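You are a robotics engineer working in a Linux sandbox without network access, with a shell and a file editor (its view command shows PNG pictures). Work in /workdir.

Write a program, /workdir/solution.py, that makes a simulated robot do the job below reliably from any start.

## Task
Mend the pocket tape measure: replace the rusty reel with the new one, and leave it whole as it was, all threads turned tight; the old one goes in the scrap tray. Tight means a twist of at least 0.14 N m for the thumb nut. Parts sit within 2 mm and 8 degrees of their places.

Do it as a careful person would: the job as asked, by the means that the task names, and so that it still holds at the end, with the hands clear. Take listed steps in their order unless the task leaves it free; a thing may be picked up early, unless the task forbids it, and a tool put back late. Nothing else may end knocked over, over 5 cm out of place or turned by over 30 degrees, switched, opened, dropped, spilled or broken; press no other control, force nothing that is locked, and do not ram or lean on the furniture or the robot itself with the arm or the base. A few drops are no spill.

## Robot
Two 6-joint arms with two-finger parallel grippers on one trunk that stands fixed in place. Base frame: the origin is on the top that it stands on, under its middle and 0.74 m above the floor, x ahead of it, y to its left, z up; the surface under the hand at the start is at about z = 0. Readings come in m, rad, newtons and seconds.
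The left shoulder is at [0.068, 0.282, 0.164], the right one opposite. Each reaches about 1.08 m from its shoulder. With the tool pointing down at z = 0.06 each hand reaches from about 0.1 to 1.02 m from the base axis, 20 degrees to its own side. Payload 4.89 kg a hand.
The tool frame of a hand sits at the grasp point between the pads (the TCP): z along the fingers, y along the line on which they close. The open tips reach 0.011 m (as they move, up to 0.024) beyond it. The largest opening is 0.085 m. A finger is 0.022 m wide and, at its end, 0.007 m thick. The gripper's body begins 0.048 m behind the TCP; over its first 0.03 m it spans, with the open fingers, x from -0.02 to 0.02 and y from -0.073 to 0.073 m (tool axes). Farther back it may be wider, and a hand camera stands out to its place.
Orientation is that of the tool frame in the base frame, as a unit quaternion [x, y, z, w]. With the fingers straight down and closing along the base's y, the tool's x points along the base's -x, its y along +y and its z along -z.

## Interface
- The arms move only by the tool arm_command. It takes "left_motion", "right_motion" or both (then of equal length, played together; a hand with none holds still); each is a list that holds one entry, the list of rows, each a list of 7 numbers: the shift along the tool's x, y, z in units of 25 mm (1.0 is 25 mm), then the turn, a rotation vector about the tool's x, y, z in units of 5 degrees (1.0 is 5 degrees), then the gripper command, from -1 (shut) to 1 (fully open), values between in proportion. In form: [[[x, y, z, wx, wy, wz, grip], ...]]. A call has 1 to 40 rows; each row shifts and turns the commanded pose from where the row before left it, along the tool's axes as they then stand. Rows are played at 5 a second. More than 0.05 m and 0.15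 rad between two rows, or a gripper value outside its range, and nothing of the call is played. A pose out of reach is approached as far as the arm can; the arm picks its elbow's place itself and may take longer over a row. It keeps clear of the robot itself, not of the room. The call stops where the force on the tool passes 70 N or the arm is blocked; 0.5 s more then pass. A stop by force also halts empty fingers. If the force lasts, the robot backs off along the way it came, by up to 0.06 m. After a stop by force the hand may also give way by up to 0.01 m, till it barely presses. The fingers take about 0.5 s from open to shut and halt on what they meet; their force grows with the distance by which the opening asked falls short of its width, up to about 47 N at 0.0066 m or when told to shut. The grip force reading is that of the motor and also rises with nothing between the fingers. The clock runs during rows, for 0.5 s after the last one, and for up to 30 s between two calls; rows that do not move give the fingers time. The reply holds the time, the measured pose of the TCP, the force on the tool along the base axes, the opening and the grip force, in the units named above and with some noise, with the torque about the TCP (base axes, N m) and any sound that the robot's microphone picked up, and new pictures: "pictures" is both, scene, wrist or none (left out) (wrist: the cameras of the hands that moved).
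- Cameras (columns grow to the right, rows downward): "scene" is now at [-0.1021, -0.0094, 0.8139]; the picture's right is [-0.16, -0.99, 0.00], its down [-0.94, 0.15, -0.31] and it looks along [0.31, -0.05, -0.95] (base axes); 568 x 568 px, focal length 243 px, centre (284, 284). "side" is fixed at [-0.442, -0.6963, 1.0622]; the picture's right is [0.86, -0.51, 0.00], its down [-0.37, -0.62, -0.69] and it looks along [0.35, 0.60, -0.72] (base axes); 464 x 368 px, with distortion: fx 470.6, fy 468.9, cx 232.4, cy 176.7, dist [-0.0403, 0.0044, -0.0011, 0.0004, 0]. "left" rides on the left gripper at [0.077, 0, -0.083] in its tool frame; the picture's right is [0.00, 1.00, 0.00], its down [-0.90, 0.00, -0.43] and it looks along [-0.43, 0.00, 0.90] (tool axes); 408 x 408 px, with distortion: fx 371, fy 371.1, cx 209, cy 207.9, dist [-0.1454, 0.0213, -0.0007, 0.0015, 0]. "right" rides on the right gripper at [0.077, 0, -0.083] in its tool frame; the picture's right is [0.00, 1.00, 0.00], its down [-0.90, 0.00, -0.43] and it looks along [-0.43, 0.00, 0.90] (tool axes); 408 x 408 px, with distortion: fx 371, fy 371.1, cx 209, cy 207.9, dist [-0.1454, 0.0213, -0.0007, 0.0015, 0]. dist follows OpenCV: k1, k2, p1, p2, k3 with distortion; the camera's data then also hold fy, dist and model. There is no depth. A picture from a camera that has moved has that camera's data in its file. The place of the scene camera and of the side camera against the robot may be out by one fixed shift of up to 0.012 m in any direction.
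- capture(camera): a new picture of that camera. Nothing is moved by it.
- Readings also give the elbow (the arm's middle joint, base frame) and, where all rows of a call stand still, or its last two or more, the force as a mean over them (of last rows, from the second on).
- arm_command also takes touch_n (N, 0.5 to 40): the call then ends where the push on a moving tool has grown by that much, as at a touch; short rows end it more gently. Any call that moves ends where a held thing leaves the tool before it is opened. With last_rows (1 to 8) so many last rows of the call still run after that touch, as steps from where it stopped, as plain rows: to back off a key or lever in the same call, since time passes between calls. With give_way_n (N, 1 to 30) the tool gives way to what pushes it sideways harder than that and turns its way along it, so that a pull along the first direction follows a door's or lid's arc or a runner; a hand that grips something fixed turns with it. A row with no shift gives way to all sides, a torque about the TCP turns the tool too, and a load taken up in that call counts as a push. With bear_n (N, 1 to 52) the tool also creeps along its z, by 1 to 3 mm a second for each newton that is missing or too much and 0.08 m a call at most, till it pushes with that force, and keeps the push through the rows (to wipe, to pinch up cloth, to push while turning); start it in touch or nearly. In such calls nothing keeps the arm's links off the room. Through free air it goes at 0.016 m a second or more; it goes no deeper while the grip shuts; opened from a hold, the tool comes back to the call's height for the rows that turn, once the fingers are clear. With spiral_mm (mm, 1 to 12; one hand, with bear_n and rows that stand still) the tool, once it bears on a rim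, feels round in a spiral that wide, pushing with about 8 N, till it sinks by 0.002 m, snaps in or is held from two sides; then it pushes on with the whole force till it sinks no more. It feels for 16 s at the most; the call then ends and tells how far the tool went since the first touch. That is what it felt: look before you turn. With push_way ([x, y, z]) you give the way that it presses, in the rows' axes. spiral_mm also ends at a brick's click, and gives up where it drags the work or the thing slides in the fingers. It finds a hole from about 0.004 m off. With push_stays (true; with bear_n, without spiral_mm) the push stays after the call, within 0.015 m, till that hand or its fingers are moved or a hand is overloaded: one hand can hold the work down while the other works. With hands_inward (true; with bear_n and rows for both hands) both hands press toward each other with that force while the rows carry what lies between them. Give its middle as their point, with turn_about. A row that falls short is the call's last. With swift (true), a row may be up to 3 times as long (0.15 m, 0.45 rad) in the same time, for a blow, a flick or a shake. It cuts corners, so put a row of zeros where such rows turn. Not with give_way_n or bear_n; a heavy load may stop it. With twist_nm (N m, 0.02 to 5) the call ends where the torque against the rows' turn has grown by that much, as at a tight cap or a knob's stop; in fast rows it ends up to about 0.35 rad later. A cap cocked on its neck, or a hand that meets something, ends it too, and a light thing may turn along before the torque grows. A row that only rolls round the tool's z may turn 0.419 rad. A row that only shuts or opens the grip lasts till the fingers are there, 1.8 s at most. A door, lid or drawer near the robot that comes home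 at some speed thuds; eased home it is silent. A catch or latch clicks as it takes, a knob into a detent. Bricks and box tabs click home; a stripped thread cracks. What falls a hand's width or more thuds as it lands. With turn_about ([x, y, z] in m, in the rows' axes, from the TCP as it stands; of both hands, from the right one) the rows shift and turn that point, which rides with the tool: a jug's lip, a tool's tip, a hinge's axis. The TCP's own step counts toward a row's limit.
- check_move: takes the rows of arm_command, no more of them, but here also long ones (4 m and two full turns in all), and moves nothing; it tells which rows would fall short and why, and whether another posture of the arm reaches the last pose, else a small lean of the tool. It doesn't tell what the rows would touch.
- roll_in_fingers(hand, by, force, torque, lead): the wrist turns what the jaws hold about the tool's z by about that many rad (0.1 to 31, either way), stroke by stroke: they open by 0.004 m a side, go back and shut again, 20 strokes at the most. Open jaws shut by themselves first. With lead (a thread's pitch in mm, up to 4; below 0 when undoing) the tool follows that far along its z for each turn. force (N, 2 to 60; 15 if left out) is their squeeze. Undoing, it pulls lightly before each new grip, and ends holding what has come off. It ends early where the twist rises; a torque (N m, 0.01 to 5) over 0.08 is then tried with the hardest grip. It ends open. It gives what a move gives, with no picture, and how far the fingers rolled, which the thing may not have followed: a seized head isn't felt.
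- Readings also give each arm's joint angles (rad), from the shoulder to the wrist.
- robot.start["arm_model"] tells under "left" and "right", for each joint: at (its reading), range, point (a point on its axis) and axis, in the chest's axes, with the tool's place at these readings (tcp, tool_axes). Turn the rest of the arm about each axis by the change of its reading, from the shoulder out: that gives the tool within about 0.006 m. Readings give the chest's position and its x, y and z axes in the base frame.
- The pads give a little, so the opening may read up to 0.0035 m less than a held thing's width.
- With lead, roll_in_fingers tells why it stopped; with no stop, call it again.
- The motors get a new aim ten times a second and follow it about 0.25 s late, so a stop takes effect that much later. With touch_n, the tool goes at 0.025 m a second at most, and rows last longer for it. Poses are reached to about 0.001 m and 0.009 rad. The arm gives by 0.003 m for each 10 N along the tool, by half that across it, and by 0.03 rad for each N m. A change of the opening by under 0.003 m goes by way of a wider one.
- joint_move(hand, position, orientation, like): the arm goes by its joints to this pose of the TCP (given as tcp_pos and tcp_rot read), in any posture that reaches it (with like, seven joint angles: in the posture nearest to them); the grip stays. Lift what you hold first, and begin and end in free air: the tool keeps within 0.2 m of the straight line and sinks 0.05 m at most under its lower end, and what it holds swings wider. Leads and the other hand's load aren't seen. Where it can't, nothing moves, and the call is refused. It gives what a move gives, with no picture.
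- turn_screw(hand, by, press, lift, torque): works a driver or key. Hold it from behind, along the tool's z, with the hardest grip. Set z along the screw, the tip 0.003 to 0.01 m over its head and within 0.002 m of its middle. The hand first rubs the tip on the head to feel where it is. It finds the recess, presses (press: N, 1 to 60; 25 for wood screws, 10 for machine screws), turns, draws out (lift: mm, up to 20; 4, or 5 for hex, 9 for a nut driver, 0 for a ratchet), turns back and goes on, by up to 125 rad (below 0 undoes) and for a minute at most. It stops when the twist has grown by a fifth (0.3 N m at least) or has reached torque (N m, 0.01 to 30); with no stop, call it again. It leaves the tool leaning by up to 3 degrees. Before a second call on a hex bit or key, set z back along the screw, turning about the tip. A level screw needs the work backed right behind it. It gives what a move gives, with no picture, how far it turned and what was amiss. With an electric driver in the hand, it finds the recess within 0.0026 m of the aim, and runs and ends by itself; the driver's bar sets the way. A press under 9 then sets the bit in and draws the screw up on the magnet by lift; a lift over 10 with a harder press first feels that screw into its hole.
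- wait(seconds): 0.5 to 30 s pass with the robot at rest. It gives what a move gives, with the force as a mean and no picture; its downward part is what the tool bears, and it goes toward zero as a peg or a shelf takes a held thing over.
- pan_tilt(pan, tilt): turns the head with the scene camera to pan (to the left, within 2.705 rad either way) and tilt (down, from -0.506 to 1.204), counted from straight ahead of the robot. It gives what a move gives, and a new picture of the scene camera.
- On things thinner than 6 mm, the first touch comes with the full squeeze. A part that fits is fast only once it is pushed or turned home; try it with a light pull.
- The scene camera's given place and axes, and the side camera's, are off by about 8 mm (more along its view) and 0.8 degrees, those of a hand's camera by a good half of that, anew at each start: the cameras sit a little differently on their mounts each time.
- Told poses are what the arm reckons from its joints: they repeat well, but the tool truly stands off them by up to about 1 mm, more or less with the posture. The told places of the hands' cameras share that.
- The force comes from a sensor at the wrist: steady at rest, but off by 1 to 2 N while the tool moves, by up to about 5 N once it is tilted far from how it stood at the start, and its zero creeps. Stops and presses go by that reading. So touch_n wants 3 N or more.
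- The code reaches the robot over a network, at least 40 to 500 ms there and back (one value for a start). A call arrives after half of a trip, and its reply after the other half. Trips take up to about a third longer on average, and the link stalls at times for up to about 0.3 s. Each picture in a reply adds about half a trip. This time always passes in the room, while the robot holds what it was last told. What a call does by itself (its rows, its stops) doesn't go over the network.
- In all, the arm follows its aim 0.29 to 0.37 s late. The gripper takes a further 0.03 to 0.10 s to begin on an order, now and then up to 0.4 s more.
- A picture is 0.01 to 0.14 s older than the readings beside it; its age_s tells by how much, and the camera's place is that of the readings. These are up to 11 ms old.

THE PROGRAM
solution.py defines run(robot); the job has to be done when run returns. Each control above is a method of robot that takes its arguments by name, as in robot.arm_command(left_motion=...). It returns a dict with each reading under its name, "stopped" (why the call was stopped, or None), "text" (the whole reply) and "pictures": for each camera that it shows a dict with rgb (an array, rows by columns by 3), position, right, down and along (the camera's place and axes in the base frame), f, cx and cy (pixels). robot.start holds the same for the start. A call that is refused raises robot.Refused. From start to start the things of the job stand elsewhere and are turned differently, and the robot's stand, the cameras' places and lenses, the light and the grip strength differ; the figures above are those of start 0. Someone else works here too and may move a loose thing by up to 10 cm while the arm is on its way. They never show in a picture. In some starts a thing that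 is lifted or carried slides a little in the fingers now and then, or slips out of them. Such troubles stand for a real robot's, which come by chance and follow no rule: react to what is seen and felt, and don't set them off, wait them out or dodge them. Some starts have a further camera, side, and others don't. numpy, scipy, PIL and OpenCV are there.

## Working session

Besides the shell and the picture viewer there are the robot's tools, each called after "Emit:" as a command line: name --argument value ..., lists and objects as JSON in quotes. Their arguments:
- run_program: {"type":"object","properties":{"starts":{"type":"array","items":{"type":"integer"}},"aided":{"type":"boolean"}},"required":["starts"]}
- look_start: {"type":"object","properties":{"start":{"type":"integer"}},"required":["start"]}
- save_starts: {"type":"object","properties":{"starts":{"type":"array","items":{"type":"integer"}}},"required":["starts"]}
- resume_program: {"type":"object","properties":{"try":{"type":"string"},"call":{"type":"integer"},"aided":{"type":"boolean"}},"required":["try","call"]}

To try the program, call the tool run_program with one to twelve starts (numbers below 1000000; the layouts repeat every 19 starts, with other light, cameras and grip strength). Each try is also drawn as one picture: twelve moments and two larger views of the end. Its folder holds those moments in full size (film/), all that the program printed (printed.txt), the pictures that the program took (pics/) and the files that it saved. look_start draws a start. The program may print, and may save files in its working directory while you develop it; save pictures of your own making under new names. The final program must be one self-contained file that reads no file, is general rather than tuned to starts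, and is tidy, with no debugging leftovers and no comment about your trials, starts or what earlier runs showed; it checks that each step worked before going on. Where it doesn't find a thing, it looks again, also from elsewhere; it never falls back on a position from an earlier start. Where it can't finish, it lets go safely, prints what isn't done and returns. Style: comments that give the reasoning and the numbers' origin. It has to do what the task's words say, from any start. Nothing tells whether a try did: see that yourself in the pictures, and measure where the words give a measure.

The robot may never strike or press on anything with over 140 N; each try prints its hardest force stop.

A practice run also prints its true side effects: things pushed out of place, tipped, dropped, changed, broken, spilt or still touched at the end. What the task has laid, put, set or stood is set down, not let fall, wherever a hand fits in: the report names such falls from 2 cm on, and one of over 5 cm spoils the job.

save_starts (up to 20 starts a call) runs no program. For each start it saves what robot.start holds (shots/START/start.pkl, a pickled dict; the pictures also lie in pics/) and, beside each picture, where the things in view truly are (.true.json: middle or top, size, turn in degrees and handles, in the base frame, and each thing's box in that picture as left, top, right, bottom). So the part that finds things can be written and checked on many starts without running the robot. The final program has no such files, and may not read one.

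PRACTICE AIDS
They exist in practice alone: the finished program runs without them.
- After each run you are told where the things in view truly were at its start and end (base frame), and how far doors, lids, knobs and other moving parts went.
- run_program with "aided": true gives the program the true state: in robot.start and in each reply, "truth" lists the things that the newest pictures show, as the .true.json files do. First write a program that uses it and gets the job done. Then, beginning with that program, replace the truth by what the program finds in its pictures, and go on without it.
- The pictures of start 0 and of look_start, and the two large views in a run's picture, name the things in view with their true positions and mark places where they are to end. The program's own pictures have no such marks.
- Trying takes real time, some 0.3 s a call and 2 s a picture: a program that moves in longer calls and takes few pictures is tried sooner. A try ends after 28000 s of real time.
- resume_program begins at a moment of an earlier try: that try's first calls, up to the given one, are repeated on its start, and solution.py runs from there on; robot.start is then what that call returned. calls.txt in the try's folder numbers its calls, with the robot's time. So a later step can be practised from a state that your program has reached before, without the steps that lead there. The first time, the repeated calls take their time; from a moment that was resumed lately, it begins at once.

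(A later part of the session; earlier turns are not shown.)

```bash
cd /workdir; cat src/c_vision.py
```

```text
# --------------------------------------------------------------------------------------
# Seeing. A place is (x, y, z of the foot, yaw, tilt about x, tilt about y). A part's frame
# has its origin on the post's axis and x along the tape's tail. Sizes are measured in
# rectified pictures of the hand cameras.
# --------------------------------------------------------------------------------------

X, Y, Z, YAW, TILT_X, TILT_Y = range(6)

POST_TOP, CASE_FLOOR, CASE_RIM, CASE_LIP = 0.034, 0.003, 0.011, 0.0133
COVER_HEIGHT, REEL_HEIGHT, NUT_HEIGHT = 0.014, 0.018, 0.011
NUT_SEAT = CASE_RIM + COVER_HEIGHT
REEL_RADIUS, TRAY_FLOOR = 0.0225, 0.004
# Case and cover: a round of 20 degree facets that runs out into a square corner.
SHELL = np.r_[0.0287 * unit(rad(np.arange(30.0, 271, 20)))[:, :2], [[0.0307, -0.0287], [0.0307, 0.0035]]]
TAIL = np.array([[0.016, -0.0234], [0.034, -0.0234], [0.034, -0.0218], [0.016, -0.0218]])


def circle(radius, count=48):
    normals = unit(np.linspace(0, 2 * np.pi, count, endpoint=False))
    return radius * normals, normals


def polygon(corners, spacing=0.003):
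    """Points along a counter-clockwise outline, away from its corners, with outward normals."""
    corners = np.c_[corners, np.zeros(len(corners))]
    points, normals = [], []
    for a, b in zip(corners, np.roll(corners, -1, 0)):
        length = np.linalg.norm(b - a)
        for t in np.linspace(0, 1, int(length / spacing) + 2)[1:-1]:
            points.append(a + t * (b - a))
            normals.append(np.cross(b - a, UP) / length)
    return np.array(points), np.array(normals)


def inside(outline, wall=0.0):
    """The outline moved in by wall, and seen as the edge of a hole."""
    points, normals = outline
    return points - wall * normals, -normals


def at_heights(points, *heights):
    return np.concatenate([points + z * UP for z in heights])


# What the mast covers in a picture: its plate, its foot and its pole.
MAST_SOLIDS = [np.array([[x, y, z] for x in (-0.11, 0.078) for y in (-0.028, 0.028) for z in (0.088, 0.112)]),
               at_heights(circle(0.052, 12)[0], 0, 0.04),
               np.concatenate([circle(0.022, 6)[0] + end for end in MAST[0][:2]])]


def corner_of(outline):
    return outline[0][np.linalg.norm(outline[0], axis=1) > 0.032]


@dataclass(eq=False)
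class Look:
    """How a part shows from above."""
    top: float      # the height over its foot at which the rings are laid
    rings: list     # (colour, inner radius, outer radius, wanted there or not): these find it
    marks: tuple    # (colour, points) that lie off its round body: these tell its yaw
    edges: list     # (outline, low z, high z, shade that falls across it): these measure it

    @property
    def radius(self):
        return max(outer for _, _, outer, wanted in self.rings if wanted)

    @property
    def main_edge(self):
        """The look with only the round edge on its top, which needs no yaw."""
        return Look(self.top, self.rings, self.marks, self.edges[:1])

    @property
    def mirrored(self):
        """The look of a reel from below, where its tail runs the other way round."""
        flip = np.array([1, -1, 1])
        return Look(self.top, self.rings, (self.marks[0], self.marks[1] * flip),
                    [((points * flip, normals * flip), *rest) for (points, normals), *rest in self.edges])


def cover_look(foot):
    top = foot + COVER_HEIGHT
    return Look(top, [("label", 0.0145, 0.021, True), ("dark", 0.0245, 0.0275, True)],
                ("black", at_heights(corner_of(inside(polygon(SHELL), 0.002)), top)),
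                [(circle(0.0232, 72), top, top, "bright"), (polygon(SHELL), top - 0.0039, top, "cool")])


TAIL_MARKS = at_heights(polygon(TAIL, 0.002)[0], 0.006, 0.01, 0.015)
CASE_MARKS = ("yellow", at_heights(corner_of(inside(polygon(SHELL), 0.0015)), 0.008, CASE_RIM))
CASE_EDGE = (polygon(SHELL), 0.0018, 0.0113, "orange")
REEL_TOP = CASE_FLOOR + REEL_HEIGHT
HUB = circle(0.0143)
NEW_RINGS = [("yellow", 0.016, 0.021, True), ("pale", 0.006, 0.009, True), ("pale", 0.009, 0.0125, True)]
RUSTY_RINGS = [("rust", 0.016, 0.021, True), ("grey", 0.006, 0.012, True)]

COVER, CLOSED_CASE = cover_look(0), cover_look(CASE_RIM)
NEW_REEL = Look(REEL_HEIGHT, NEW_RINGS, ("yellow", TAIL_MARKS),
                [(HUB, REEL_HEIGHT, REEL_HEIGHT, "blue"), (circle(REEL_RADIUS), 0.0024, 0.0167, "orange"),
                 (polygon(TAIL, 0.001), 0.0034, 0.0163, "orange")])
RUSTY_REEL = Look(REEL_HEIGHT, RUSTY_RINGS, ("rust", TAIL_MARKS),
                  [(inside(HUB), REEL_HEIGHT, REEL_HEIGHT, "reddish")])
EMPTY_CASE = Look(0.008, [("yellow", 0.0245, 0.0285, True), ("black", 0.008, 0.018, True)], CASE_MARKS,
                  [(inside(polygon(SHELL), 0.003), CASE_FLOOR, CASE_LIP, "orange"), CASE_EDGE])
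RUSTY_IN_CASE = Look(REEL_TOP, RUSTY_RINGS, CASE_MARKS, [(inside(HUB), REEL_TOP, REEL_TOP, "reddish"), CASE_EDGE])
NEW_IN_CASE = Look(REEL_TOP, NEW_RINGS, CASE_MARKS, [(HUB, REEL_TOP, REEL_TOP, "blue"), CASE_EDGE])
NUT = Look(NUT_HEIGHT, [("grey", 0.004, 0.009, True), ("bare", 0.019, 0.025, True)], None,
           [(circle(0.0096), NUT_HEIGHT, NUT_HEIGHT, "steel dull"),
            (inside(circle(0.003, 20)), NUT_HEIGHT, NUT_HEIGHT, "steel")])
# A nut that fell may lie on anything, or on its knurled side.
FALLEN_NUT = Look(NUT_HEIGHT, [("dark", 0, 0.002, True), ("grey", 0.004, 0.009, True), ("black", 0.004, 0.009, False)],
                  None, NUT.edges)
NUT_ON_SIDE = Look(0.019, [("grey", 0, 0.005, True), ("black", 0, 0.005, False), ("grey", 0.014, 0.018, False)], None, [])
# A reel that fell may lie upside down or stand on its edge. In the frame of one that stands, z points
# to the highest spot of its rim and its top looks toward -y.
UPTURNED_REEL = NEW_REEL.mirrored
NEW_ON_EDGE = Look(2 * REEL_RADIUS, [("yellow", 0, 0.006, True)], None, [])
RUSTY_ON_EDGE = Look(2 * REEL_RADIUS, [("rust", 0, 0.006, True)], None, [])
FACES = {NEW_ON_EDGE: NEW_REEL, RUSTY_ON_EDGE: RUSTY_REEL}
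SCRAP_TRAY = Look(0.015, [("red", 0.03, 0.06, True), ("red", 0.06, 0.075, True), ("red", 0.095, 0.11, False)],
                  None, [])


def ramp(value, none, full):
    return np.clip((value - none) / (full - none), 0, 1)


def table_colour(rgb):
    """The commonest colour near that of the wood; dividing by it cancels light and colour cast."""
    pixels = rgb[::4, ::4].reshape(-1, 3)
    hues, hue = np.log(pixels[:, :2] / pixels[:, 1:]), np.array([0.21, 0.37])
    colour = np.array([135.0, 110.0, 76.0])
    for reach in (0.15, 0.1, 0.07, 0.07):
        near = np.linalg.norm(hues - hue, axis=1) < reach
        if near.mean() > 0.03:
            hue, colour = np.median(hues[near], 0), np.median(pixels[near], 0)
    return colour


class View:
    """One picture of a hand's camera."""

    def __init__(self, hand, picture=None):
        self.hand = hand
        self.picture = picture or hand.robot.capture(camera=hand.name)["pictures"][hand.name]
        self.tcp, self.tool = hand.position, hand.axes
        rgb = cv2.GaussianBlur(self.picture["rgb"].astype(np.float32), (0, 0), 0.8) + 4
        wood = table_colour(rgb)
        r, g, b = np.moveaxis(rgb / wood.astype(np.float32), -1, 0)
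        # Against the wood at 0: yellow and orange 0.45 to 0.8, anything colourless -0.3 to -0.5.
        yellowness = 1 - b / g
        # Against the wood at 0: orange 0.13, rust 0.25, the red tray 0.6.
        redness = 1 - g / r
        yellow = ramp(yellowness, 0.25, 0.45) * ramp(redness, 0.45, 0.35)
        glare = ramp(r, 1.1, 1.35) * ramp(yellowness, -0.2, 0) * ramp(redness, 0.45, 0.35)
        self.maps = {
            "yellow": yellow,
            "label": np.maximum(yellow, glare),
            "rust": ramp(redness, 0.12, 0.2) * ramp(redness, 0.5, 0.4) * ramp(yellowness, 0.4, 0.3),
            "red": ramp(redness, 0.35, 0.48),
            "grey": ramp(yellowness, -0.08, -0.22) * ramp(redness, 0.15, 0.05),
            "dark": ramp(r, 0.85, 0.45),
            "black": ramp(r, 0.85, 0.55) * ramp(yellowness, 0.1, -0.15),
            "pale": ramp(r, 0.8, 1.1) * ramp(yellowness, 0.1, -0.15),
            "bare": ramp(abs(yellowness - 0.04), 0.26, 0.18) * ramp(abs(redness - 0.02), 0.16, 0.11),
            # Edges are measured in plain sums of channels, which blur does not shift.
            "orange": r - b, "blue": b / 2, "reddish": 3 * (r - g), "cool": b - r * wood[0] / wood[2],
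            "steel": 2 * b - r, "bright": r, "dull": -r,
            "seen": np.ones_like(r)}
        width = hand.width
        for side in (-1, 1):
            self.hide(self.tcp + np.array([[x, side * y, z] for x in (-0.0125, 0.0125) for y, z in (
                (width / 2 - 0.001, tip_reach(width) + 0.001), (width / 2 + 0.01, tip_reach(width) + 0.001),
                (width / 2 - 0.001, -0.02), (width / 2 + 0.03, -0.02))]) @ self.tool.T)
        for solid in MAST_SOLIDS:
            self.hide(solid)

    def frame(self, fix=None):
        """The camera's place and axes, corrected by a shift and a turn in its own axes."""
        fix = self.hand.camera_fix if fix is None else fix
        told = np.array([self.picture[axis] for axis in ("right", "down", "along")]).T
        return self.picture["position"] + told @ fix[:3], told @ Rotation.from_rotvec(fix[3:]).as_matrix()

    def project(self, points, fix=None):
        origin, axes = self.frame(fix)
        x, y, depth = np.moveaxis((points - origin) @ axes, -1, 0)
        depth = np.maximum(depth, 1e-4)
        x, y = x / depth, y / depth
        k1, k2, p1, p2, k3 = self.picture.get("dist", np.zeros(5))
        r2 = np.minimum(x * x + y * y, 1)       # the lens model only holds inside the picture
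        radial = 1 + r2 * (k1 + r2 * (k2 + r2 * k3))
        xy, xx, yy = np.clip([x * y, x * x, y * y], -1, 1)
        x, y = x * radial + 2 * p1 * xy + p2 * (r2 + 2 * xx), y * radial + 2 * p2 * xy + p1 * (r2 + 2 * yy)
        f = self.picture["f"]
        return np.stack([f * x + self.picture["cx"], self.picture.get("fy", f) * y + self.picture["cy"]], -1)

    def hide(self, corners):
        """Take what a solid covers as not seen. Points between its corners stand in for those behind the camera."""
        origin, axes = self.frame()
        points = np.linspace(corners[:, None], corners, 9).reshape(-1, 3)
        points = points[(points - origin) @ axes[:, 2] > 0.01]
        if len(points):
            hull = cv2.convexHull(np.clip(self.project(points), -5000, 5000).astype(np.int32))
            cv2.fillConvexPoly(self.maps["seen"], hull, 0)

    def read(self, name, pixels):
        return map_coordinates(self.maps[name], [pixels[..., 1], pixels[..., 0]], order=1)

    def sample(self, name, points):
        pixels = self.project(points)
        return self.read(name, pixels) * self.read("seen", pixels)

    def faces(self, point, normal):
        """Whether a face there shows, at 12 degrees or more."""
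        toward = self.frame()[0] - point
        return toward @ normal > 0.2 * np.linalg.norm(toward)


def tilt_of(place):
    return Rotation.from_rotvec([place[TILT_X], place[TILT_Y], 0])


def axes_of(place):
    return tilt_of(place).as_matrix() @ spin(place[YAW])


def to_base(points, place):
    return points @ axes_of(place).T + place[:3]


def ground(centre, half, cell, z=0.0):
    steps = np.arange(-half, half + cell / 2, cell)
    x, y = np.meshgrid(centre[0] + steps, centre[1] + steps, indexing="ij")
    return np.stack([x, y, np.full_like(x, z)], -1)


def ring_kernel(inner, outer, cell):
    radius = np.linalg.norm(ground((0, 0), cell * np.ceil(outer / cell), cell), axis=-1)
    kernel = ((radius >= inner) & (radius <= outer)).astype(np.float32)
    return kernel / kernel.sum()


def detect(views, look, foot, centre, half, taken=(), witnesses=1):
    """The likeliest place of a part within half of centre, and its score (0 to 1).

    Only what truly lies at that height falls on the same spot in all views. A spot that fewer
    views show than there should be witnesses scores less.
    """
    cell, rim = max(0.001, half / 300), max(ring[2] for ring in look.rings)
    grid = ground(centre, half + rim, cell, foot + look.top)
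    total, shown, table = 0, 0, 0
    for view in views:
        pixels = view.project(grid)
        score = seen = view.read("seen", pixels)
        for colour, inner, outer, wanted in look.rings:
            share = cv2.filter2D(view.read(colour, pixels) * seen, -1, ring_kernel(inner, outer, cell))
            score = score * (share if wanted else 1 - share)
        total, shown = total + score, shown + seen
        table = np.maximum(table, view.read("bare", pixels) * seen)
    score = total / np.maximum(shown, witnesses) * (abs(grid[..., :2] - centre[:2]).max(-1) <= half)
    if half > 0.2:      # a wide search also sees the floor, where no wood of the table is near
        score *= ramp(cv2.filter2D(table, -1, ring_kernel(0.05, 0.12, cell)), 0.1, 0.3)
    for other in taken:
        score[np.linalg.norm(grid[..., :2] - other[:2], axis=-1) < 0.03] = 0
    best = grid.reshape(-1, 3)[score.argmax()]
    peak = (score >= 0.9 * score.max()) & (np.linalg.norm(grid - best, axis=-1) < 0.02)
    return np.r_[grid[peak].mean(0)[:2], foot, 0, 0, 0], float(score.max())


def yaw_scores(views, look, place):
    yaws = rad(np.arange(0.0, 360, 2))
    colour, marks = look.marks
    points = np.array([marks @ spin(yaw).T for yaw in yaws]) @ tilt_of(place).as_matrix().T + place[:3]
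    return yaws, sum((view.sample(colour, points) * (points[..., 2] > -0.002)).mean(1) for view in views)


def is_upturned(views, look, place):
    return yaw_scores(views, look.mirrored, place)[1].max() > yaw_scores(views, look, place)[1].max()


def find_yaw(views, look, place):
    yaws, score = yaw_scores(views, look, place)
    peak = (score >= 0.85 * score.max()) & (abs(wrap(yaws - yaws[score.argmax()])) < 0.3)
    return np.angle(np.exp(1j * yaws[peak]).sum())


def match_edges(view, look, place, fix, reach):
    """For the points of a part's silhouettes: where the picture has an edge within reach (pixels)."""
    eye, axes = view.frame(fix)[0], axes_of(place)
    offsets = np.arange(-reach - 0.5, reach + 0.6, 0.25)
    matches = []
    for (points, normals), low, high, shades in look.edges:
        outward = normals @ axes.T
        if (eye - place[:3]) @ axes[:, 2] < 0:      # a reel shows the same edges from behind
            low, high = look.top - low, look.top - high
        # A wall that faces the camera ends at its foot, one that faces away at its top.
        facing = ((eye - to_base(points, place)) * outward).sum(1) > 0
        points = points + np.where(facing, low, high)[:, None] * UP
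        spots = to_base(points, place)
        pixels = view.project(spots, fix)
        tangent = view.project(spots + 0.001 * np.cross(axes[:, 2], outward), fix) - pixels
        across = tangent[:, ::-1] * [-1, 1] / np.linalg.norm(tangent, axis=1)[:, None]
        across *= np.sign(((view.project(spots + 0.001 * outward, fix) - pixels) * across).sum(1))[:, None]
        line = pixels[:, None] + offsets[:, None] * across[:, None]
        fall = np.max([view.read(shade, line - 0.5 * across[:, None]) - view.read(shade, line + 0.5 * across[:, None])
                       for shade in shades.split()], 0)
        best = fall.argmax(1)
        near = np.maximum(fall - 0.75 * fall.max(1)[:, None], 1e-9) * (abs(offsets - offsets[best, None]) < 1.5)
        found = pixels + across * ((near @ offsets) / near.sum(1))[:, None]
        weight = ramp(fall.max(1), 0.02, 0.1) * (abs(offsets[best]) <= reach)
        seen = view.read("seen", line).min(1) > 0.99
        matches.append([values[seen] for values in (points, found, across, weight)])
    return [np.concatenate(values) for values in zip(*matches)]


def fit(views, look, place, free, reaches=(6, 3, 2), with_camera=False):
    """Move the part's edges onto those in the views. Returns its place and the share that agree.

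    with_camera also finds the camera's place on its mount, and keeps it.
    """
    if not look.edges:
        return place, 0.0
    free = list(free) + (list(range(6, 12)) if with_camera else [])
    values = np.r_[place, views[0].hand.camera_fix]
    # Lengths in m and angles in rad that would be no surprise; they only hold what the edges leave open.
    usual = np.array([0.02, 0.02, 0.02, 0.5, 0.5, 0.5, 0.008, 0.008, 0.012, 0.01, 0.01, 0.01])[free]
    first = np.r_[place, np.zeros(6)][free]

    def misses(trial):
        values[free] = trial
        return np.concatenate([((view.project(to_base(points, values), values[6:]) - found) * across).sum(1)
                               for view, (points, found, across, _) in zip(views, matches)])

    for reach in reaches:
        matches = [match_edges(view, look, values, values[6:], reach) for view in views]
        weights = np.concatenate([match[3] for match in matches])
        if weights.sum() < 10:
            return place, 0.0
        result = least_squares(lambda trial: np.r_[misses(trial) * weights, (trial - first) / usual],
                               values[free], loss="cauchy", f_scale=reach / 5, x_scale=usual)
        agree = float(((abs(misses(result.x)) < 0.9) * weights).mean())
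    if with_camera:
        views[0].hand.camera_fix = values[6:].copy()
    return values[:6].copy(), agree


def measure(views, look, place, free=(X, Y, YAW)):
    """From a rough place to a fine one."""
    if look.marks is None:
        return fit(views, look, place, [axis for axis in free if axis != YAW])
    place = place.copy()
    for _ in range(2):
        place[YAW] = find_yaw(views, look, place)
        place, agree = fit(views, look, place, free)
    return place, agree


def find_on_edge(views, look, centre, taken):
    """A reel that stands: its rim shows from all sides, and near that one of its faces from some."""
    face, best = FACES[look], (None, 0.0)
    top, score = detect(views, look, 0.0, centre, 0.1, taken, len(views) - 1)
    if score < 0.4:
        return top, 0.0
    hubs = np.concatenate([ground(top, 0.027, 0.003, z).reshape(-1, 3) for z in np.arange(0.018, 0.04, 0.003)])
    starts = []
    for tilt, about in product(rad([55, 75, 95]), circle(1, 18)[0]):
        place = np.r_[0, 0, 0, 0, tilt * about[:2]]
        normal = axes_of(place)[:, 2]
        facing = [view for view in views if view.faces(top[:3] + REEL_RADIUS * UP, normal)]
        if facing:
            score = np.prod([np.mean([view.sample(colour, hubs[:, None] + to_base(circle((inner + outer) / 2, 10)[0], place))
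                                      for view in facing], (0, 2)) for colour, inner, outer, _ in face.rings], 0)
            place[:3] = hubs[score.argmax()] - face.top * normal
            starts.append((score.max(), facing, place))
    for _, facing, place in sorted(starts, key=lambda start: -start[0])[:10]:
        place, agree = fit(facing, face.main_edge, place, (X, Y, Z, TILT_X, TILT_Y), (10, 8, 6, 4, 3, 2))
        # To one view a flat reel may look like one that stands, but the others then miss its rim.
        rim = to_base(at_heights(circle(0.02)[0], 0.006, 0.012), place)
        rim = rim[rim[:, 2] > rim[:, 2].mean() + 0.01]
        if abs(axes_of(place)[2, 2]) < 0.65:
            best = max(best, (place, agree * ramp(share(views, face.rings[0][0], rim), 0.6, 0.9)), key=lambda f: f[1])
    place, sure = best
    if not sure:
        return top, 0.0
    # A view of the other face tells the distance far better than the hub's size does.
    normal = axes_of(place)[:, 2]
    either = [view for view in views if view.faces(place[:3], normal) or view.faces(place[:3], -normal)]
    place, _ = fit(either, face.main_edge, place, (X, Y, Z, TILT_X, TILT_Y), (10, 6, 3, 2))
    normal = axes_of(place)[:, 2] * (-1 if is_upturned(views, face, place) else 1)
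    yaw = np.arctan2(normal[1], normal[0]) + np.pi / 2
    standing = np.r_[to_base(face.top / 2 * UP, place), yaw, -np.arcsin(normal[2]) * unit(yaw)[:2]]
    return np.r_[to_base(-REEL_RADIUS * UP, standing), standing[3:]], sure


def find_askew(views, look, centre, taken):
    """A part that may lie at any height and tilt, in views from several sides, and how sure that is (0 to 1)."""
    if look in FACES:
        return find_on_edge(views, look, centre, taken)
    found = [detect(views, look, foot, centre, 0.1, taken, len(views) - 1) for foot in np.arange(0, 0.04, 0.004)]
    found.sort(key=lambda f: -f[1])
    rough, score = found[0]
    if look is NUT_ON_SIDE:
        # The knurls run along the axis, so the brightness changes across it and nowhere else.
        patch = ground(rough, 0.004, 0.0004, rough[Z] + look.top)
        slopes = [np.gradient(view.sample("bright", patch)) for view in views]
        doubled = np.concatenate([(along_x + 1j * along_y).ravel() ** 2 for along_x, along_y in slopes])
        rough[YAW] = np.angle(-doubled.sum()) / 2
        return rough, ramp(score, 0.4, 0.7) * abs(doubled.sum()) / (abs(doubled).sum() + 1e-9)
    # A fit only finds a tilt that is near the one it begins with, and a tilt blurs the height.
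    best = (rough, 0.0)
    for rough, score in found[:5]:
        for tilt in np.r_[[[0, 0]], 0.45 * circle(1, 6)[0][:, :2]]:
            if best[1] < 0.7 and score > 0.12:
                place = np.r_[rough[:4], tilt]
                place[:3] += rough[:3] + look.top * UP - to_base(look.top * UP, place)
                best = max(best, fit(views, look.main_edge if look.marks else look, place, (X, Y, Z, TILT_X, TILT_Y),
                                     (10, 8, 6, 4, 3, 2)), key=lambda f: f[1])
    if not best[1] or look in (NEW_REEL, UPTURNED_REEL) and is_upturned(views, look, best[0]):
        return best[0], 0.0
    return measure(views, look, best[0], range(6))


def calibrate(views, look, place):
    """Find how the camera sits on its mount from several views of one part at a known height."""
    hand = views[0].hand
    before, hand.camera_fix = hand.camera_fix, np.zeros(6)
    place = place.copy()
    place[YAW] = find_yaw(views, look, place) if look.marks else 0
    place, _ = fit(views, look.main_edge, place, (X, Y), (20, 12, 8, 5, 3), with_camera=True)
    place, _ = measure(views, look, place)
    place, agree = fit(views, look, place, (X, Y, YAW), (3, 2), with_camera=True)
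    if agree < 0.45:
        hand.camera_fix = before
    return agree >= 0.45


def share(views, colour, points):
    """How much of what is seen of these points has that colour."""
    return (sum(view.sample(colour, points).sum() for view in views)
            / (sum(view.sample("seen", points).sum() for view in views) + 1e-6))


def disc(place, inner, outer, z=0.0):
    points = ground(place, outer, 0.002, z).reshape(-1, 3)
    radius = np.linalg.norm(points[:, :2] - place[:2], axis=1)
    return points[(radius >= inner) & (radius <= outer)]


def around(look, place):
    """Points just outside a part."""
    return disc(place, look.radius + 0.005, look.radius + 0.015)


def floor_under(views, look, place):
    """The height of what a part lies on: the table or a tray, told by the colour around it."""
    points = around(look, place)
    in_tray = share(views, "grey", points) + share(views, "red", points) > share(views, "bare", points)
    return TRAY_FLOOR if in_tray else 0.0


def nut_shows(view, place):
    """The side of the nut that faces the camera is black; without it the label shows there."""
    points, normals = circle(0.0098)
    toward = view.frame()[0] - place[:3]
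    facing = normals @ toward > 0.6 * np.linalg.norm(toward[:2])
    return share([view], "dark", at_heights(points[facing], NUT_SEAT + 0.007, NUT_SEAT + 0.009) + place[:3]) > 0.4


def leaflet_corners(leaflet):
    half_width, half_depth, height = LEAFLET + 0.005
    return to_base(np.array([[x, y, z] for x in (-half_width, half_width) for y, z in (
        (-half_depth, 0), (half_depth, 0), (half_depth, height))]), np.r_[leaflet[:2], 0, leaflet[2], 0, 0])


def find_leaflet(views):
    """The leaflet's foot is a straight step from wood to paper, with printed paper rising behind it.

    Its sloping sides show steps too, but those do not fall on one line of the table in all views.
    """
    half_width, half_depth, height = LEAFLET
    cell = 0.004
    grid = ground((0, 0), 0.552, cell)
    maps = [np.stack([view.sample(name, grid) for view in views], -1).astype(np.float32)
            for name in ("blue", "bare", "seen")]
    face = np.array([[x, (2 * t - 1) * half_depth, t * height]
                     for x in np.linspace(-0.2, 0.2, 21) for t in np.linspace(0.05, 0.6, 12)])
    middle, best = (len(grid) - 1) / 2, (0.15, None)
    for yaw in rad(np.arange(-180.0, 180, 1.5)):
        # Rows of the turned maps run along the leaflet's x, columns along its y.
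        turn = cv2.getRotationMatrix2D((middle, middle), -np.degrees(yaw), 1)
        blue, bare, known = (cv2.warpAffine(image, turn, image.shape[:2]) for image in maps)
        step = ramp(np.roll(blue, -2, 1) - np.roll(blue, 1, 1), 0.03, 0.2) * np.roll(bare, 3, 1)
        votes = (step - 0.4) * (np.roll(known, -2, 1) * np.roll(known, 1, 1) > 0.99)
        votes = cv2.blur(votes.sum(-1).astype(np.float32), (1, int(2 * half_width / cell)))
        row, column = np.unravel_index(votes.argmax(), votes.shape)
        place = np.r_[spin(yaw) @ [(row - middle) * cell, (column - middle) * cell + half_depth, 0], yaw, 0, 0]
        paper, ink = (share(views, colour, to_base(face, place)) for colour in ("pale", "dark"))
        score = votes.max() * ramp(paper, 0.15, 0.4) * ramp(ink, 0.03, 0.15) * ramp(paper + ink, 0.5, 0.8)
        if score > best[0]:
            best = (score, place[[X, Y, YAW]])
    return best[1]
```

```bash
cd /workdir; sed -n 1,520p src/d_job.py
```

```text
# --------------------------------------------------------------------------------------
# Handling the parts.
# --------------------------------------------------------------------------------------

@dataclass(eq=False)
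class Grip:
    """How a part is held from above."""
    height: float       # of the TCP over the part's foot
    width: float        # what the opening then reads
    opening: float      # to pass over it
    turns: np.ndarray   # tool yaws against the part's that suit, the best first
    radius: float       # of the part with all that stands out
    lean: float = 0.0   # of the hand against the part's axis
    tipped: tuple = ()  # lean and bank at which a part that lies the wrong way up is put down, so that it topples


ANY_TURN = rad(np.arange(0.0, 360, 15))
# The fingertips stay 4 mm over the nut's foot.
NUT_GRIP = Grip(0.0285, 0.0192, 0.034, ANY_TURN, 0.012)
# Pairs of facets face each other at these yaws.
COVER_GRIP = Grip(0.024, 0.0575, 0.074, rad([-50, -30, 130, 150, -10, 170, -70, 110, -90, 90]), 0.043)
# The fingertips stay over the case's lip, and these yaws keep them off the tail.
REEL_GRIP = Grip(0.0338, 0.0445, 0.062, rad([-50, -35, -65, -20, -85, 130, 145, 115, 160, 95, -5, 175]), 0.048)
BY_NUT = Grip(NUT_SEAT + NUT_GRIP.height, 0.0192, 0.034, ANY_TURN, 0.048)
BY_POST = Grip(0.052, 0.005, 0.025, ANY_TURN, 0.048)
# The nut topples off its side from 30 degrees on and off its face from 60, a reel from 22 and 68. Over the
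# table the hand can lean 48 degrees away from its camera and about 30 toward it.
TOPPLE = (rad(-48), 0.0)
LYING_NUT_GRIP = Grip(0.030, 0.0192, 0.034, rad([0, 180, 90, 270]), 0.04, 0.0, TOPPLE)
UPTURNED_NUT_GRIP = Grip(0.0285, 0.0192, 0.034, ANY_TURN, 0.04, rad(28), TOPPLE)
# These yaws bring the tail to the top.
UPTURNED_REEL_GRIP = Grip(0.031, 0.0445, 0.062, rad([50, 35, 65, 20, 85]), 0.048, rad(35), TOPPLE)
# By the upper 12 mm of its faces, which stand over the post. It falls past a finger that opens this wide.
STANDING_GRIP = Grip(0.0574, REEL_HEIGHT, 0.07, rad([0, 180]), 0.048, 0.0, (0.0, rad(-35)))
# The ways in which a fallen part may show, and the grip for each.
TUMBLED_NUT = {FALLEN_NUT: NUT_GRIP, NUT_ON_SIDE: LYING_NUT_GRIP}
TUMBLED_RUSTY = {RUSTY_REEL: REEL_GRIP, RUSTY_ON_EDGE: STANDING_GRIP}
TUMBLED_NEW = {NEW_REEL: REEL_GRIP, UPTURNED_REEL: UPTURNED_REEL_GRIP, NEW_ON_EDGE: STANDING_GRIP}

LEANS = rad([0, 15, -15, 28, -28])      # a hand that takes and puts with the same lean leaves the part flat
LOOK_OPENING = 0.074        # the fingers are out of the camera's way
CAMERA_OUT, CAMERA_UP = 0.077, 0.083
CARRY = 0.04                # a carried part's foot: just over the post, so a slip is a short fall
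STAND_BACK = 0.05           # from this far behind its goal the camera sees past what is carried
# Where the right hand surveys from, as (x, y, yaw); the left hand mirrors it.
SURVEY = [(0.2, -0.2, -90), (0.22, 0.08, -90), (0.22, 0.2, 0), (0.22, -0.12, 0)]


class Part:
    def __init__(self, name, look, grip=None, tumbled=None):
        self.name, self.looks, self.grip, self.tumbled = name, [look], grip, tumbled
        self.look = look        # how it last showed
        self.place = None       # where it was last seen or put
        self.apart = False      # it lies by itself, not on the case
        self.blocked = []       # tool yaws at which the fingers did not get down to it
        self.facing = None      # where its top looks, if it was laid on its side

    def shunned(self, yaws):
        """1 for a yaw that brings the fingers down where they were blocked, 0 for one square to that."""
        return sum(np.cos(yaws - yaw) ** 4 for yaw in self.blocked)


def distance(a, b):
    return float(np.linalg.norm(np.subtract(a[:2], b[:2])))


def longest_run(yaws, clear):
    runs = [run for run in np.split(np.arange(len(yaws)), np.flatnonzero(np.diff(clear.astype(int))) + 1)
            if clear[run[0]]]
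    return yaws[max(runs, key=len)] if runs else yaws[:0]


def backed_off(state):
    """Drawn back along the fingers, until they are clear of the part."""
    return np.r_[state[:3] - 0.045 * tool_axes(state)[:, 2], state[3:]]


def stand_back(state, foot=0.0):
    """Where a load waits before it goes to this state, at which its foot is at that height."""
    return pose(state[:3] - STAND_BACK * unit(state[3]), state[2] - foot + CARRY, *state[3:])


class Bench:
    """The table with its loose things, and one hand at a time that looks at them and moves them."""

    def __init__(self, robot):
        self.hands = make_hands(robot)
        self.hand = self.hands[1]
        self.case = Part("tape measure", CLOSED_CASE, BY_NUT)
        self.nut = Part("thumb nut", NUT, NUT_GRIP, TUMBLED_NUT)
        self.cover = Part("cover", COVER, COVER_GRIP)
        self.rusty = Part("rusty reel", RUSTY_REEL, REEL_GRIP, TUMBLED_RUSTY)
        self.new = Part("new reel", NEW_REEL, REEL_GRIP, TUMBLED_NEW)
        self.tray = Part("scrap tray", SCRAP_TRAY)
        self.case.apart = self.new.apart = True
        self.table = ground((0.15, 0), 0.4, 0.005)
        self.bare = None        # where the table was seen bare
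        self.views = []         # the last ones from close by
        self.held, self.held_at = None, None
        self.slant = (0.0, 0.0)     # the lean and bank at which what is held is to be put down
        self.fallen = None      # a part that may not lie flat

    def use(self, hand):
        if hand is not self.hand:
            self.hand.park()
            self.hand = hand
            hand.to_gate()

    def others(self, part):
        return [other for other in (self.case, self.nut, self.cover, self.rusty, self.new)
                if other not in (part, self.fallen) and other.apart and other.place is not None]

    # ---- looking
    def looks(self, part):
        return part is self.fallen and part.tumbled or part.looks

    def hide_leaflet(self, view):
        if self.hand.leaflet is not None and view.tcp[2] > 0.1:
            view.hide(leaflet_corners(self.hand.leaflet))
        return view

    def survey(self):
        """Views of all the table from high up; they also tell where the leaflet stands and what is bare."""
        hand, views = self.hand, []
        hand.opening = FULL_OPENING
        if hand.state[2] < TRAVEL_Z - 0.01:
            hand.to_gate()
        for x, y, yaw in SURVEY:
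            xy = (x, -hand.side * y)
            yaws = hand.yaws(xy, rad(1))
            hand.travel(pose(xy, TRAVEL_Z, yaws[abs(wrap(yaws + hand.side * rad(yaw))).argmin()]), TRAVEL_Z)
            views.append(View(hand))
        if hand.leaflet is None:
            hand.leaflet = hand.other.leaflet = find_leaflet(views)
        views = [self.hide_leaflet(view) for view in views]
        self.bare = np.max([view.sample("bare", self.table) for view in views], 0)
        return views

    def viewpoints(self, xy, lowest, radius):
        """The lowest states from which the camera sees past the mast within radius of xy, at one height and slant."""
        hand, along = self.hand, np.linspace(0, 0.75, 12)[:, None]
        for z in [z for z in (HOVER_Z, 0.11, 0.15, 0.21, 0.27, TRAVEL_Z) if z >= lowest]:
            best = []
            for slant in rad([28, 15, 38]):
                ahead = CAMERA_OUT - (z + CAMERA_UP - 0.015) * np.tan(slant)
                states = np.array([pose(xy[:2] - ahead * unit(yaw)[:2], z, yaw) for yaw in hand.yaws(xy, rad(10))])
                eyes = states[:, :3] + CAMERA_OUT * unit(states[:, 3]) + CAMERA_UP * UP
                sight = eyes + along[..., None] * ([*xy[:2], 0.015] - eyes)
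                free = np.min([segment_distance(sight, np.array(a), np.array(b)) - r - along * radius
                               for a, b, r in MAST], (0, 1))
                states = states[(hand.clearance(states, LOOK_OPENING) > 0.004) & (free > 0.006)]
                best = states if len(states) > len(best) + 6 or not len(best) else best
            if len(best) >= 4:
                return best
        raise Trouble(f"the {hand.name} hand has no view of {np.round(xy[:2], 2)}")

    def look_from(self, state):
        self.hand.opening = LOOK_OPENING
        self.hand.travel(state)
        return self.hide_leaflet(View(self.hand))

    def look(self, xy, lowest=HOVER_Z, turn=0.0, radius=0.02):
        """A view of xy, from about the present yaw or from one that differs by turn."""
        states = self.viewpoints(xy, lowest, radius)
        return self.look_from(states[abs(abs(states[:, 3] - self.hand.state[3]) - turn).argmin()])

    def walk_round(self, states):
        """Four views spread over these viewpoints, from the nearer end on."""
        states = states[np.linspace(0.1 * len(states), 0.9 * len(states) - 1, 4).astype(int)]
        first, last = abs(states[[0, -1], 3] - self.hand.state[3])
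        return [self.look_from(state) for state in (states if first < last else states[::-1])]

    def rough(self, views, part, centre, half, wrong=()):
        """(score, look, place) for each way in which the part may show, the likeliest first."""
        taken = [other.place for other in self.others(part)] + list(wrong) if part.grip else []
        found = [(look, *detect(views, look, 0.0, centre, half, taken)) for look in self.looks(part)]
        return sorted(((score, look, place) for look, place, score in found if score > 0.2), key=lambda f: -f[0])

    def calibrate(self, view, part, look, place):
        """Walk the camera round a part to learn how the camera sits, if that promises to tell much more
        than is known: a large part and a wide arc tell most. Says whether it did."""
        hand, states = self.hand, self.viewpoints(place, HOVER_Z, part.grip.radius)
        worth = look.radius * min(np.ptp(states[:, 3]), rad(200))
        if worth < 1.25 * hand.calibration:
            return False
        views = [view, *self.walk_round(states), self.look(place, states[0, 2] + 0.06, rad(60), part.grip.radius)]
        found = [detect([view], look, place[Z], place, 0.03) for view in views]
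        if (np.median([score for _, score in found]) > 0.3
                and calibrate(views, look, np.median([place for place, _ in found], 0))):
            hand.calibration = worth
        return True

    def close_look(self, part, turn):
        """Measure the part near where it is thought to be, following it if it lies off to a side."""
        walked = False
        for _ in range(4):
            view = self.look(part.place, HOVER_Z, turn, part.grip.radius)
            found = self.rough([view], part, part.place, 0.14)
            if not found:
                return False
            for _, look, place in found:
                place[Z] = 0.0 if part is self.case else floor_under([view], look, place)
            if not walked and distance(found[0][2], part.place) < 0.03 and self.calibrate(view, part, *found[0][1:]):
                if not self.hand.calibration:
                    return False
                walked, turn = True, 0.0
                continue
            fits = [(*measure([view], look, detect([view], look, place[Z], place, 0.02)[0]), look, score)
                    for score, look, place in found]
            place, agree, look, score = max(fits, key=lambda f: f[1] + 0.3 * f[3])
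            if agree < 0.4:
                place = found[0][2]
            moved = distance(place, part.place)
            if agree < 0.4 and moved < 0.025:
                return False
            part.place, turn = place, 0.0
            if moved < 0.025:
                part.look, self.views = look, [view]
                return True
        return False

    def look_round(self, part):
        """Measure a part that may lie askew or on top of another, following it if it lies off to a side."""
        def alike(look):
            """A reel's hub is like the nut and its rim like the label; the case shows the parts that are in it."""
            return [other.place for other in self.others(part) if part is self.case
                    or part is self.nut and other.grip is REEL_GRIP or look is NEW_ON_EDGE and other is self.cover]

        for _ in range(2):
            self.views = self.walk_round(self.viewpoints(part.place, 0.11, part.grip.radius))
            place, sure, look = max([(*find_askew(self.views, look, part.place, alike(look)), look)
                                     for look in self.looks(part)], key=lambda f: f[1])
            if sure < 0.53:
                return False
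            moved, part.place, part.look = distance(place, part.place), place, look
            if moved < 0.04:
                return True
        return False

    def locate(self, part):
        """Find a part exactly. Where it is not where it was, search ever wider, with both hands."""
        last, wrong = part.place, []
        for search in ("close", "close", "near", "near", "survey", "again", "other hand", "again"):
            if search == "other hand":
                self.use(self.hand.other)
                wrong = []
            if search == "near" and last is not None:
                found = self.rough([self.look(last, 0.21, rad(100))], part, last, 0.19, wrong)
            elif search in ("survey", "other hand", "again"):
                views = views if search == "again" else self.survey()
                found = self.rough(views, part, (0.12, 0), 0.42, wrong)
            else:
                found = [(1, None, last)] if last is not None else []
            if found:
                part.place = found[0][2]
                if self.look_round(part) if part is self.fallen else self.close_look(part, rad(70) if wrong else 0.0):
                    return
                wrong.append(found[0][2] if search != "close" else np.full(2, np.inf))
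        part.place, self.fallen = last, self.fallen or part
        raise Trouble(f"the {part.name} was not found")

    def locate_tray(self):
        """The tray is too large for a close view, and a few mm are of no matter."""
        for search in ("near", "near", "survey", "other hand"):
            if search == "other hand":
                self.use(self.hand.other)
            if search == "near" and self.tray.place is not None:
                found = self.rough([self.look(self.tray.place, 0.21)], self.tray, self.tray.place, 0.19)
            else:
                found = self.rough(self.survey(), self.tray, (0.12, 0), 0.42)
            if found:
                settled = self.tray.place is not None and distance(found[0][2], self.tray.place) < 0.03
                self.tray.place = found[0][2]
                if settled or search != "near":
                    return
        raise Trouble("the scrap tray was not found")

    # ---- choosing
    def room(self, hand, xy):
        """The share of all yaws at which the hand can work at xy and look at it past a load."""
        states = np.array([pose(xy, COVER_GRIP.height, yaw) for yaw in hand.yaws(xy, rad(20))])
        behind = hand.clearance([stand_back(state) for state in states], 0.06, hand.other.park_state())
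        return float(((hand.column_clearance(states, LOOK_OPENING) > 0.002) & (behind > 0.002)).mean())

    def suits(self, part, spot):
        return True

    def free_spot(self, part, near, hands):
        """A bare spot, clear of the other parts, that is close to near and roomy for all these hands."""
        # Up to 15 mm of a tray's shiny side mirror the wood.
        radius = max(part.grip.radius, 0.025) + 0.015
        free = cv2.filter2D(self.bare, -1, ring_kernel(0, radius, 0.005), borderType=cv2.BORDER_CONSTANT) > 0.99
        spots = self.table[::3, ::3][free[::3, ::3]]
        for other in self.others(part) + [self.tray] * (self.tray.place is not None):
            apart = radius + (other.grip.radius + 0.008 if other.grip else 0.082)
            spots = spots[np.linalg.norm(spots[:, :2] - other.place[:2], axis=1) > apart]
        best = (-np.inf, None)
        for spot in sorted(spots, key=lambda spot: distance(spot, near)):
            cost = 2 * distance(spot, near)
            if 0.85 - cost <= best[0]:
                break
            room = min(self.room(hand, spot) for hand in hands)
            if room > 0.2 and min(room, 0.85) - cost > best[0] and self.suits(part, spot):
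                best = (min(room, 0.85) - cost, spot)
        if best[1] is None:
            raise Trouble(f"no free spot for the {part.name}")
        return best[1]

    def grip_states(self, hand, grip, place, turns, lean, bank=0.0):
        """The states that hold a part at place, and the clearance of each."""
        yaws = hand.in_range(turns, place)
        reach = tip_reach(grip.width)
        # A leaning hand keeps its fingertips where they were, and a little higher for their lower corner.
        tip = place[:3] + (grip.height - reach + 0.005 * abs(np.sin(lean))) * UP
        states = np.array([pose(tip, tip[2], yaw, lean, bank) for yaw in yaws])
        states[:, :3] -= reach * tool_axes(states)[..., 2]
        return states, hand.column_clearance(states, grip.opening)

    def put_states(self, hand, grip, goal, turns, lean, bank=0.0):
        """The same for a goal from which the hand first stands back to look."""
        states, room = self.grip_states(hand, grip, goal, turns, lean, bank)
        behind = [stand_back(state, goal[Z]) for state in states]
        return states, np.minimum(room, hand.clearance(behind, grip.width, hand.other.park_state()))

    def way(self, hand, part, goal, lean=0.0):
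        """The best pair of states to take a part and to put it at goal (x, y, z and perhaps yaw), or None."""
        grip, free_yaw = part.grip, len(goal) == 3
        takes, take_room = self.grip_states(hand, grip, part.place, part.place[YAW] + grip.turns, lean)
        # The case goes back to where it lay, however tight that is.
        states = self.grip_states if part is self.case else self.put_states
        puts, put_room = states(hand, grip, goal, ANY_TURN if free_yaw else goal[YAW] + grip.turns, lean)
        # What blocked the fingers may be the mast or the leaflet, nearer than was thought.
        take_room -= 0.003 * len(part.blocked)
        room = np.minimum(take_room[:, None], put_room)
        if not free_yaw:
            room[~np.eye(len(room), dtype=bool)] = -1
        rank = 0 if grip.turns is ANY_TURN else np.arange(len(takes))[:, None]
        turning = abs(takes[:, 3:4] - puts[:, 3]) + abs(takes[:, 3:4] - hand.state[3])
        merit = np.minimum(room, 0.015) - 0.001 * rank - 0.0004 * turning - 0.03 * part.shunned(takes[:, 3:4])
        merit = np.where(room > 0, merit, -np.inf)
        take, put = np.unravel_index(merit.argmax(), merit.shape)
        return (takes[take], puts[put]) if room[take, put] > 0 else None

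    # ---- taking and putting
    def held_place(self, tcp=None, yaw=None):
        """Where the held part is, by the measured pose or for a given one."""
        tcp = self.hand.position if tcp is None else tcp
        yaw = self.hand.unwrapped_yaw(self.hand.axes) if yaw is None else yaw
        return np.r_[tcp + spin(yaw) @ self.held_at[:3], yaw + self.held_at[YAW], 0, 0]

    def note_held(self, place):
        yaw = self.hand.unwrapped_yaw(self.hand.axes)
        self.held_at = np.r_[spin(-yaw) @ (place[:3] - self.hand.position), wrap(place[YAW] - yaw)]

    def take(self, part, state):
        """Close the fingers on a part, and see how it sits in them while its height is still known."""
        hand, grip = self.hand, part.grip
        hand.opening = grip.opening
        hand.travel(pose(state, max(state[2] + 0.02, HOVER_Z), *state[3:]))
        stopped = hand.run(hand.line(state, 0.004) + hand.still(), touch_n=5)
        if stopped or np.linalg.norm(hand.position - state[:3]) > 0.002:
            part.blocked.append(state[3])
            raise Trouble(f"the fingers did not get down to the {part.name}")
        hand.fingers(0)
        if abs(hand.width - grip.width) > 0.004:
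            raise Trouble(f"the grip on the {part.name} failed")
        place, agree = fit([View(hand)], part.look, part.place, (X, Y, YAW), (12, 6, 3, 2))
        self.held, self.slant, hand.load, part.blocked = part, state[4:], grip.radius, []
        self.note_held(place if agree > 0.3 else part.place)
        if part.place[Z] == 0:
            self.bare[np.linalg.norm(self.table - part.place[:3], axis=-1) < part.look.radius + 0.01] = 1

    def lift(self, foot=CARRY):
        """Straight up and slowly, as the part may have to slide off the post."""
        hand, low = self.hand, self.hand.state[2]
        hand.rise(foot - self.held_at[Z], 0.006)
        if not hand.holding:
            if hand.width > 0.002:      # a rim that was caught along with the part goes back down
                hand.feel_down(low, low)
            raise Trouble(f"the {self.held.name} slipped out")

    def state_for(self, goal, put):
        """The state near put that brings the held part, as it sits in the fingers, to goal."""
        yaw = put[3] if len(goal) == 3 else put[3] + wrap(goal[YAW] - self.held_at[YAW] - put[3])
        return np.r_[goal[:3] - spin(yaw) @ self.held_at[:3], yaw, put[4:]]

    def carry(self, state):
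        """To above this state, with the load at its carrying height."""
        height = CARRY - self.held_at[Z]
        self.hand.travel(pose(state, height, *state[3:]), height)

    def view_past_load(self, state):
        """Look at the goal from behind it, and check that the load still sits as it was taken."""
        part = self.held
        self.carry(stand_back(state))
        view, expected = View(self.hand), self.held_place()
        place, agree = fit([view], part.look, expected, (X, Y, YAW), (10, 6, 3, 2))
        firm = agree > 0.25 and distance(place, expected) < 0.001
        if firm:
            self.note_held(place)
        outline = np.c_[SHELL, np.zeros(len(SHELL))] if part is self.cover else circle(part.grip.width / 2 + 0.002, 16)[0]
        if part.grip is REEL_GRIP:
            outline = np.r_[outline, [[0.039, -0.02, 0], [0.039, -0.031, 0]]]
        view.hide(to_base(at_heights(1.04 * outline, -0.002, part.look.top + 0.001), place))
        return view, firm

    def let_go(self):
        hand, part = self.hand, self.held
        hand.unload()
        part.place = self.held_place()
        hand.fingers(part.grip.opening)
        self.held, hand.load = None, 0.0
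        hand.rise(HOVER_Z)

    def set_down(self, state):
        """Lower the load until it rests, so that it does not fall; a part that slid rests sooner."""
        hand = self.hand
        self.carry(state)
        touched = hand.feel_down(state[2] + 0.006, state[2] - 0.005)
        if not hand.holding:
            raise Trouble(f"the {self.held.name} slipped out")
        if not touched or hand.position[2] > state[2] + 0.012:
            raise Trouble(f"the {self.held.name} did not come to rest where it should")
        self.let_go()

    def lay_aside(self, near, hands=None):
        """Put the load on a free spot, after a look that it is still free."""
        hand, part = self.hand, self.held
        for _ in range(6):
            spot = self.free_spot(part, near, hands or [hand])
            puts, room = self.put_states(hand, part.grip, spot, ANY_TURN, *self.slant)
            if room.max() > 0:
                merit = np.minimum(room, 0.01) - 0.001 * abs(puts[:, 3] - hand.state[3]) - (room <= 0)
                state = self.state_for(spot, puts[merit.argmax()])
                view, _ = self.view_past_load(state)
                if share([view], "bare", disc(spot, 0, part.grip.radius + 0.005)) > 0.85:
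                    part.apart = True
                    return self.set_down(state)
            self.bare[np.linalg.norm(self.table - spot, axis=-1) < 0.01] = 0
        raise Trouble(f"no free spot for the {part.name}")

    def pick_up(self, part, goal, leans, refresh):
        """Take a part with whichever hand can put it at goal(hand), with the least of these leans.

        Returns the state for putting it there, or None if there is no way.
        """
        for lean, hand in product(leans, (self.hand, self.hand.other)):
            way = self.way(hand, part, goal(hand), lean)
            if way and hand is not self.hand:
                self.use(hand)
                refresh(part)
                way = self.way(self.hand, part, goal(self.hand), lean)
            if way:
                self.take(part, way[0])
                self.lift()
                return way[1]
        return None

    def move_aside(self, part, near, refresh, hands=None):
        """Move a part to a free spot, one that suits these hands or else the one that takes it."""
        if self.pick_up(part, lambda hand: self.free_spot(part, near, hands or [hand]), LEANS, refresh) is None:
            raise Trouble(f"neither hand can take the {part.name}")
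        self.lay_aside(near, hands)

    def fetch(self, part, goal, leans, refresh):
        """Take a part so that it can be put at goal, handing it on by the table if need be."""
        for handed_on in (False, True):
            refresh(part)
            put = self.pick_up(part, lambda _: goal, leans, refresh)
            if put is not None:
                return put
            if not handed_on:
                self.move_aside(part, self.case.place, refresh, self.hands)
                refresh = self.locate
        raise Trouble(f"the {part.name} cannot be brought where it belongs")

    # ---- after a fall
    def seen_free(self, points):
        """The share of these points through which some view shows the bare table."""
        return np.max([view.sample("bare", points) for view in self.views], 0).mean()

    def askew_way(self, part):
        """The best state to take a part with the hand as askew as it is, or as there is room for, or None."""
        hand, grip, place, best = self.hand, part.grip, part.place, (-np.inf, None)
        reach, outer = tip_reach(grip.width), grip.opening / 2 + FINGER_THICKNESS
        path = np.array([[x, y, reach] for x in np.linspace(-0.5, 0.5, 8) * FINGER_WIDTH
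                         for y in np.linspace(grip.width / 2 + 0.004, outer, 5)])
        for follow, upright, aside in product((1, 0.6, 0.3, 0), hand.in_range(place[YAW] + grip.turns, place),
                                              (0, -0.004, 0.004)):
            axes = tilt_of(follow * place).as_matrix() @ tool_axes(pose((0, 0), 0, upright, grip.lean))
            yaw, lean, bank = wrap(Rotation.from_matrix(axes).as_euler("ZYX") - [upright, 0, np.pi])
            tip = to_base((grip.height - reach) * UP, place) + aside * unit(upright)
            corner = tip[2] - abs(axes[2, :2]) @ [FINGER_WIDTH / 2, outer]
            state = raised(np.r_[tip - reach * axes[:, 2], upright + yaw, lean, bank], max(0.002 - corner, 0))
            room = hand.clearance([state, backed_off(state)], grip.opening, hand.other.park_state()).min()
            free = sum(ramp(self.seen_free(state[:3] + path * [1, side, 1] @ axes.T), 0.85, 1) for side in (1, -1))
            amiss = np.linalg.norm(place[TILT_X:]) * (1 - follow) + 0.5 * abs(bank) + 15 * abs(aside)
            if part.look is NUT_ON_SIDE:    # held by its faces it can only be moved, not toppled
                amiss += 0.2 * abs(np.sin(upright - place[YAW]))
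                amiss += part.facing is not None and np.cos(upright - part.facing) < 0.7
            merit = 20 * min(room, 0.01) + 0.3 * free - amiss - part.shunned(state[3])
            if room > 0 and lean < rad(37) and merit > best[0]:     # leaning more, the camera meets things
                best = (merit, state)
        return best[1]

    def pick_out(self, part, state):
        """Take a part out of an awkward place and lay it on the free table: flat, or a quarter turn on."""
        hand, grip, turn = self.hand, part.grip, wrap(state[3] - part.place[YAW])
        by_faces = part.look is NUT_ON_SIDE and abs(np.sin(turn)) > 0.7
        hand.opening = grip.opening
        hand.travel(backed_off(state), 0.1)
        part.blocked.append(state[3])       # until it has worked
        hand.run(hand.line(state, 0.003) + hand.still(), touch_n=5)
        if np.linalg.norm(hand.position - state[:3]) > 0.004:
            hand.run(hand.line(backed_off(state), 0.02))
            raise Trouble(f"the fingers did not get down to the {part.name}")
        hand.fingers(0)
        # A tray's rim that is caught along with the part adds 2.5 mm.
        if not -0.004 < hand.width - (NUT_HEIGHT if by_faces else grip.width) < 0.001 + 0.03 * grip.width:
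            raise Trouble(f"the grip on the {part.name} failed")
```

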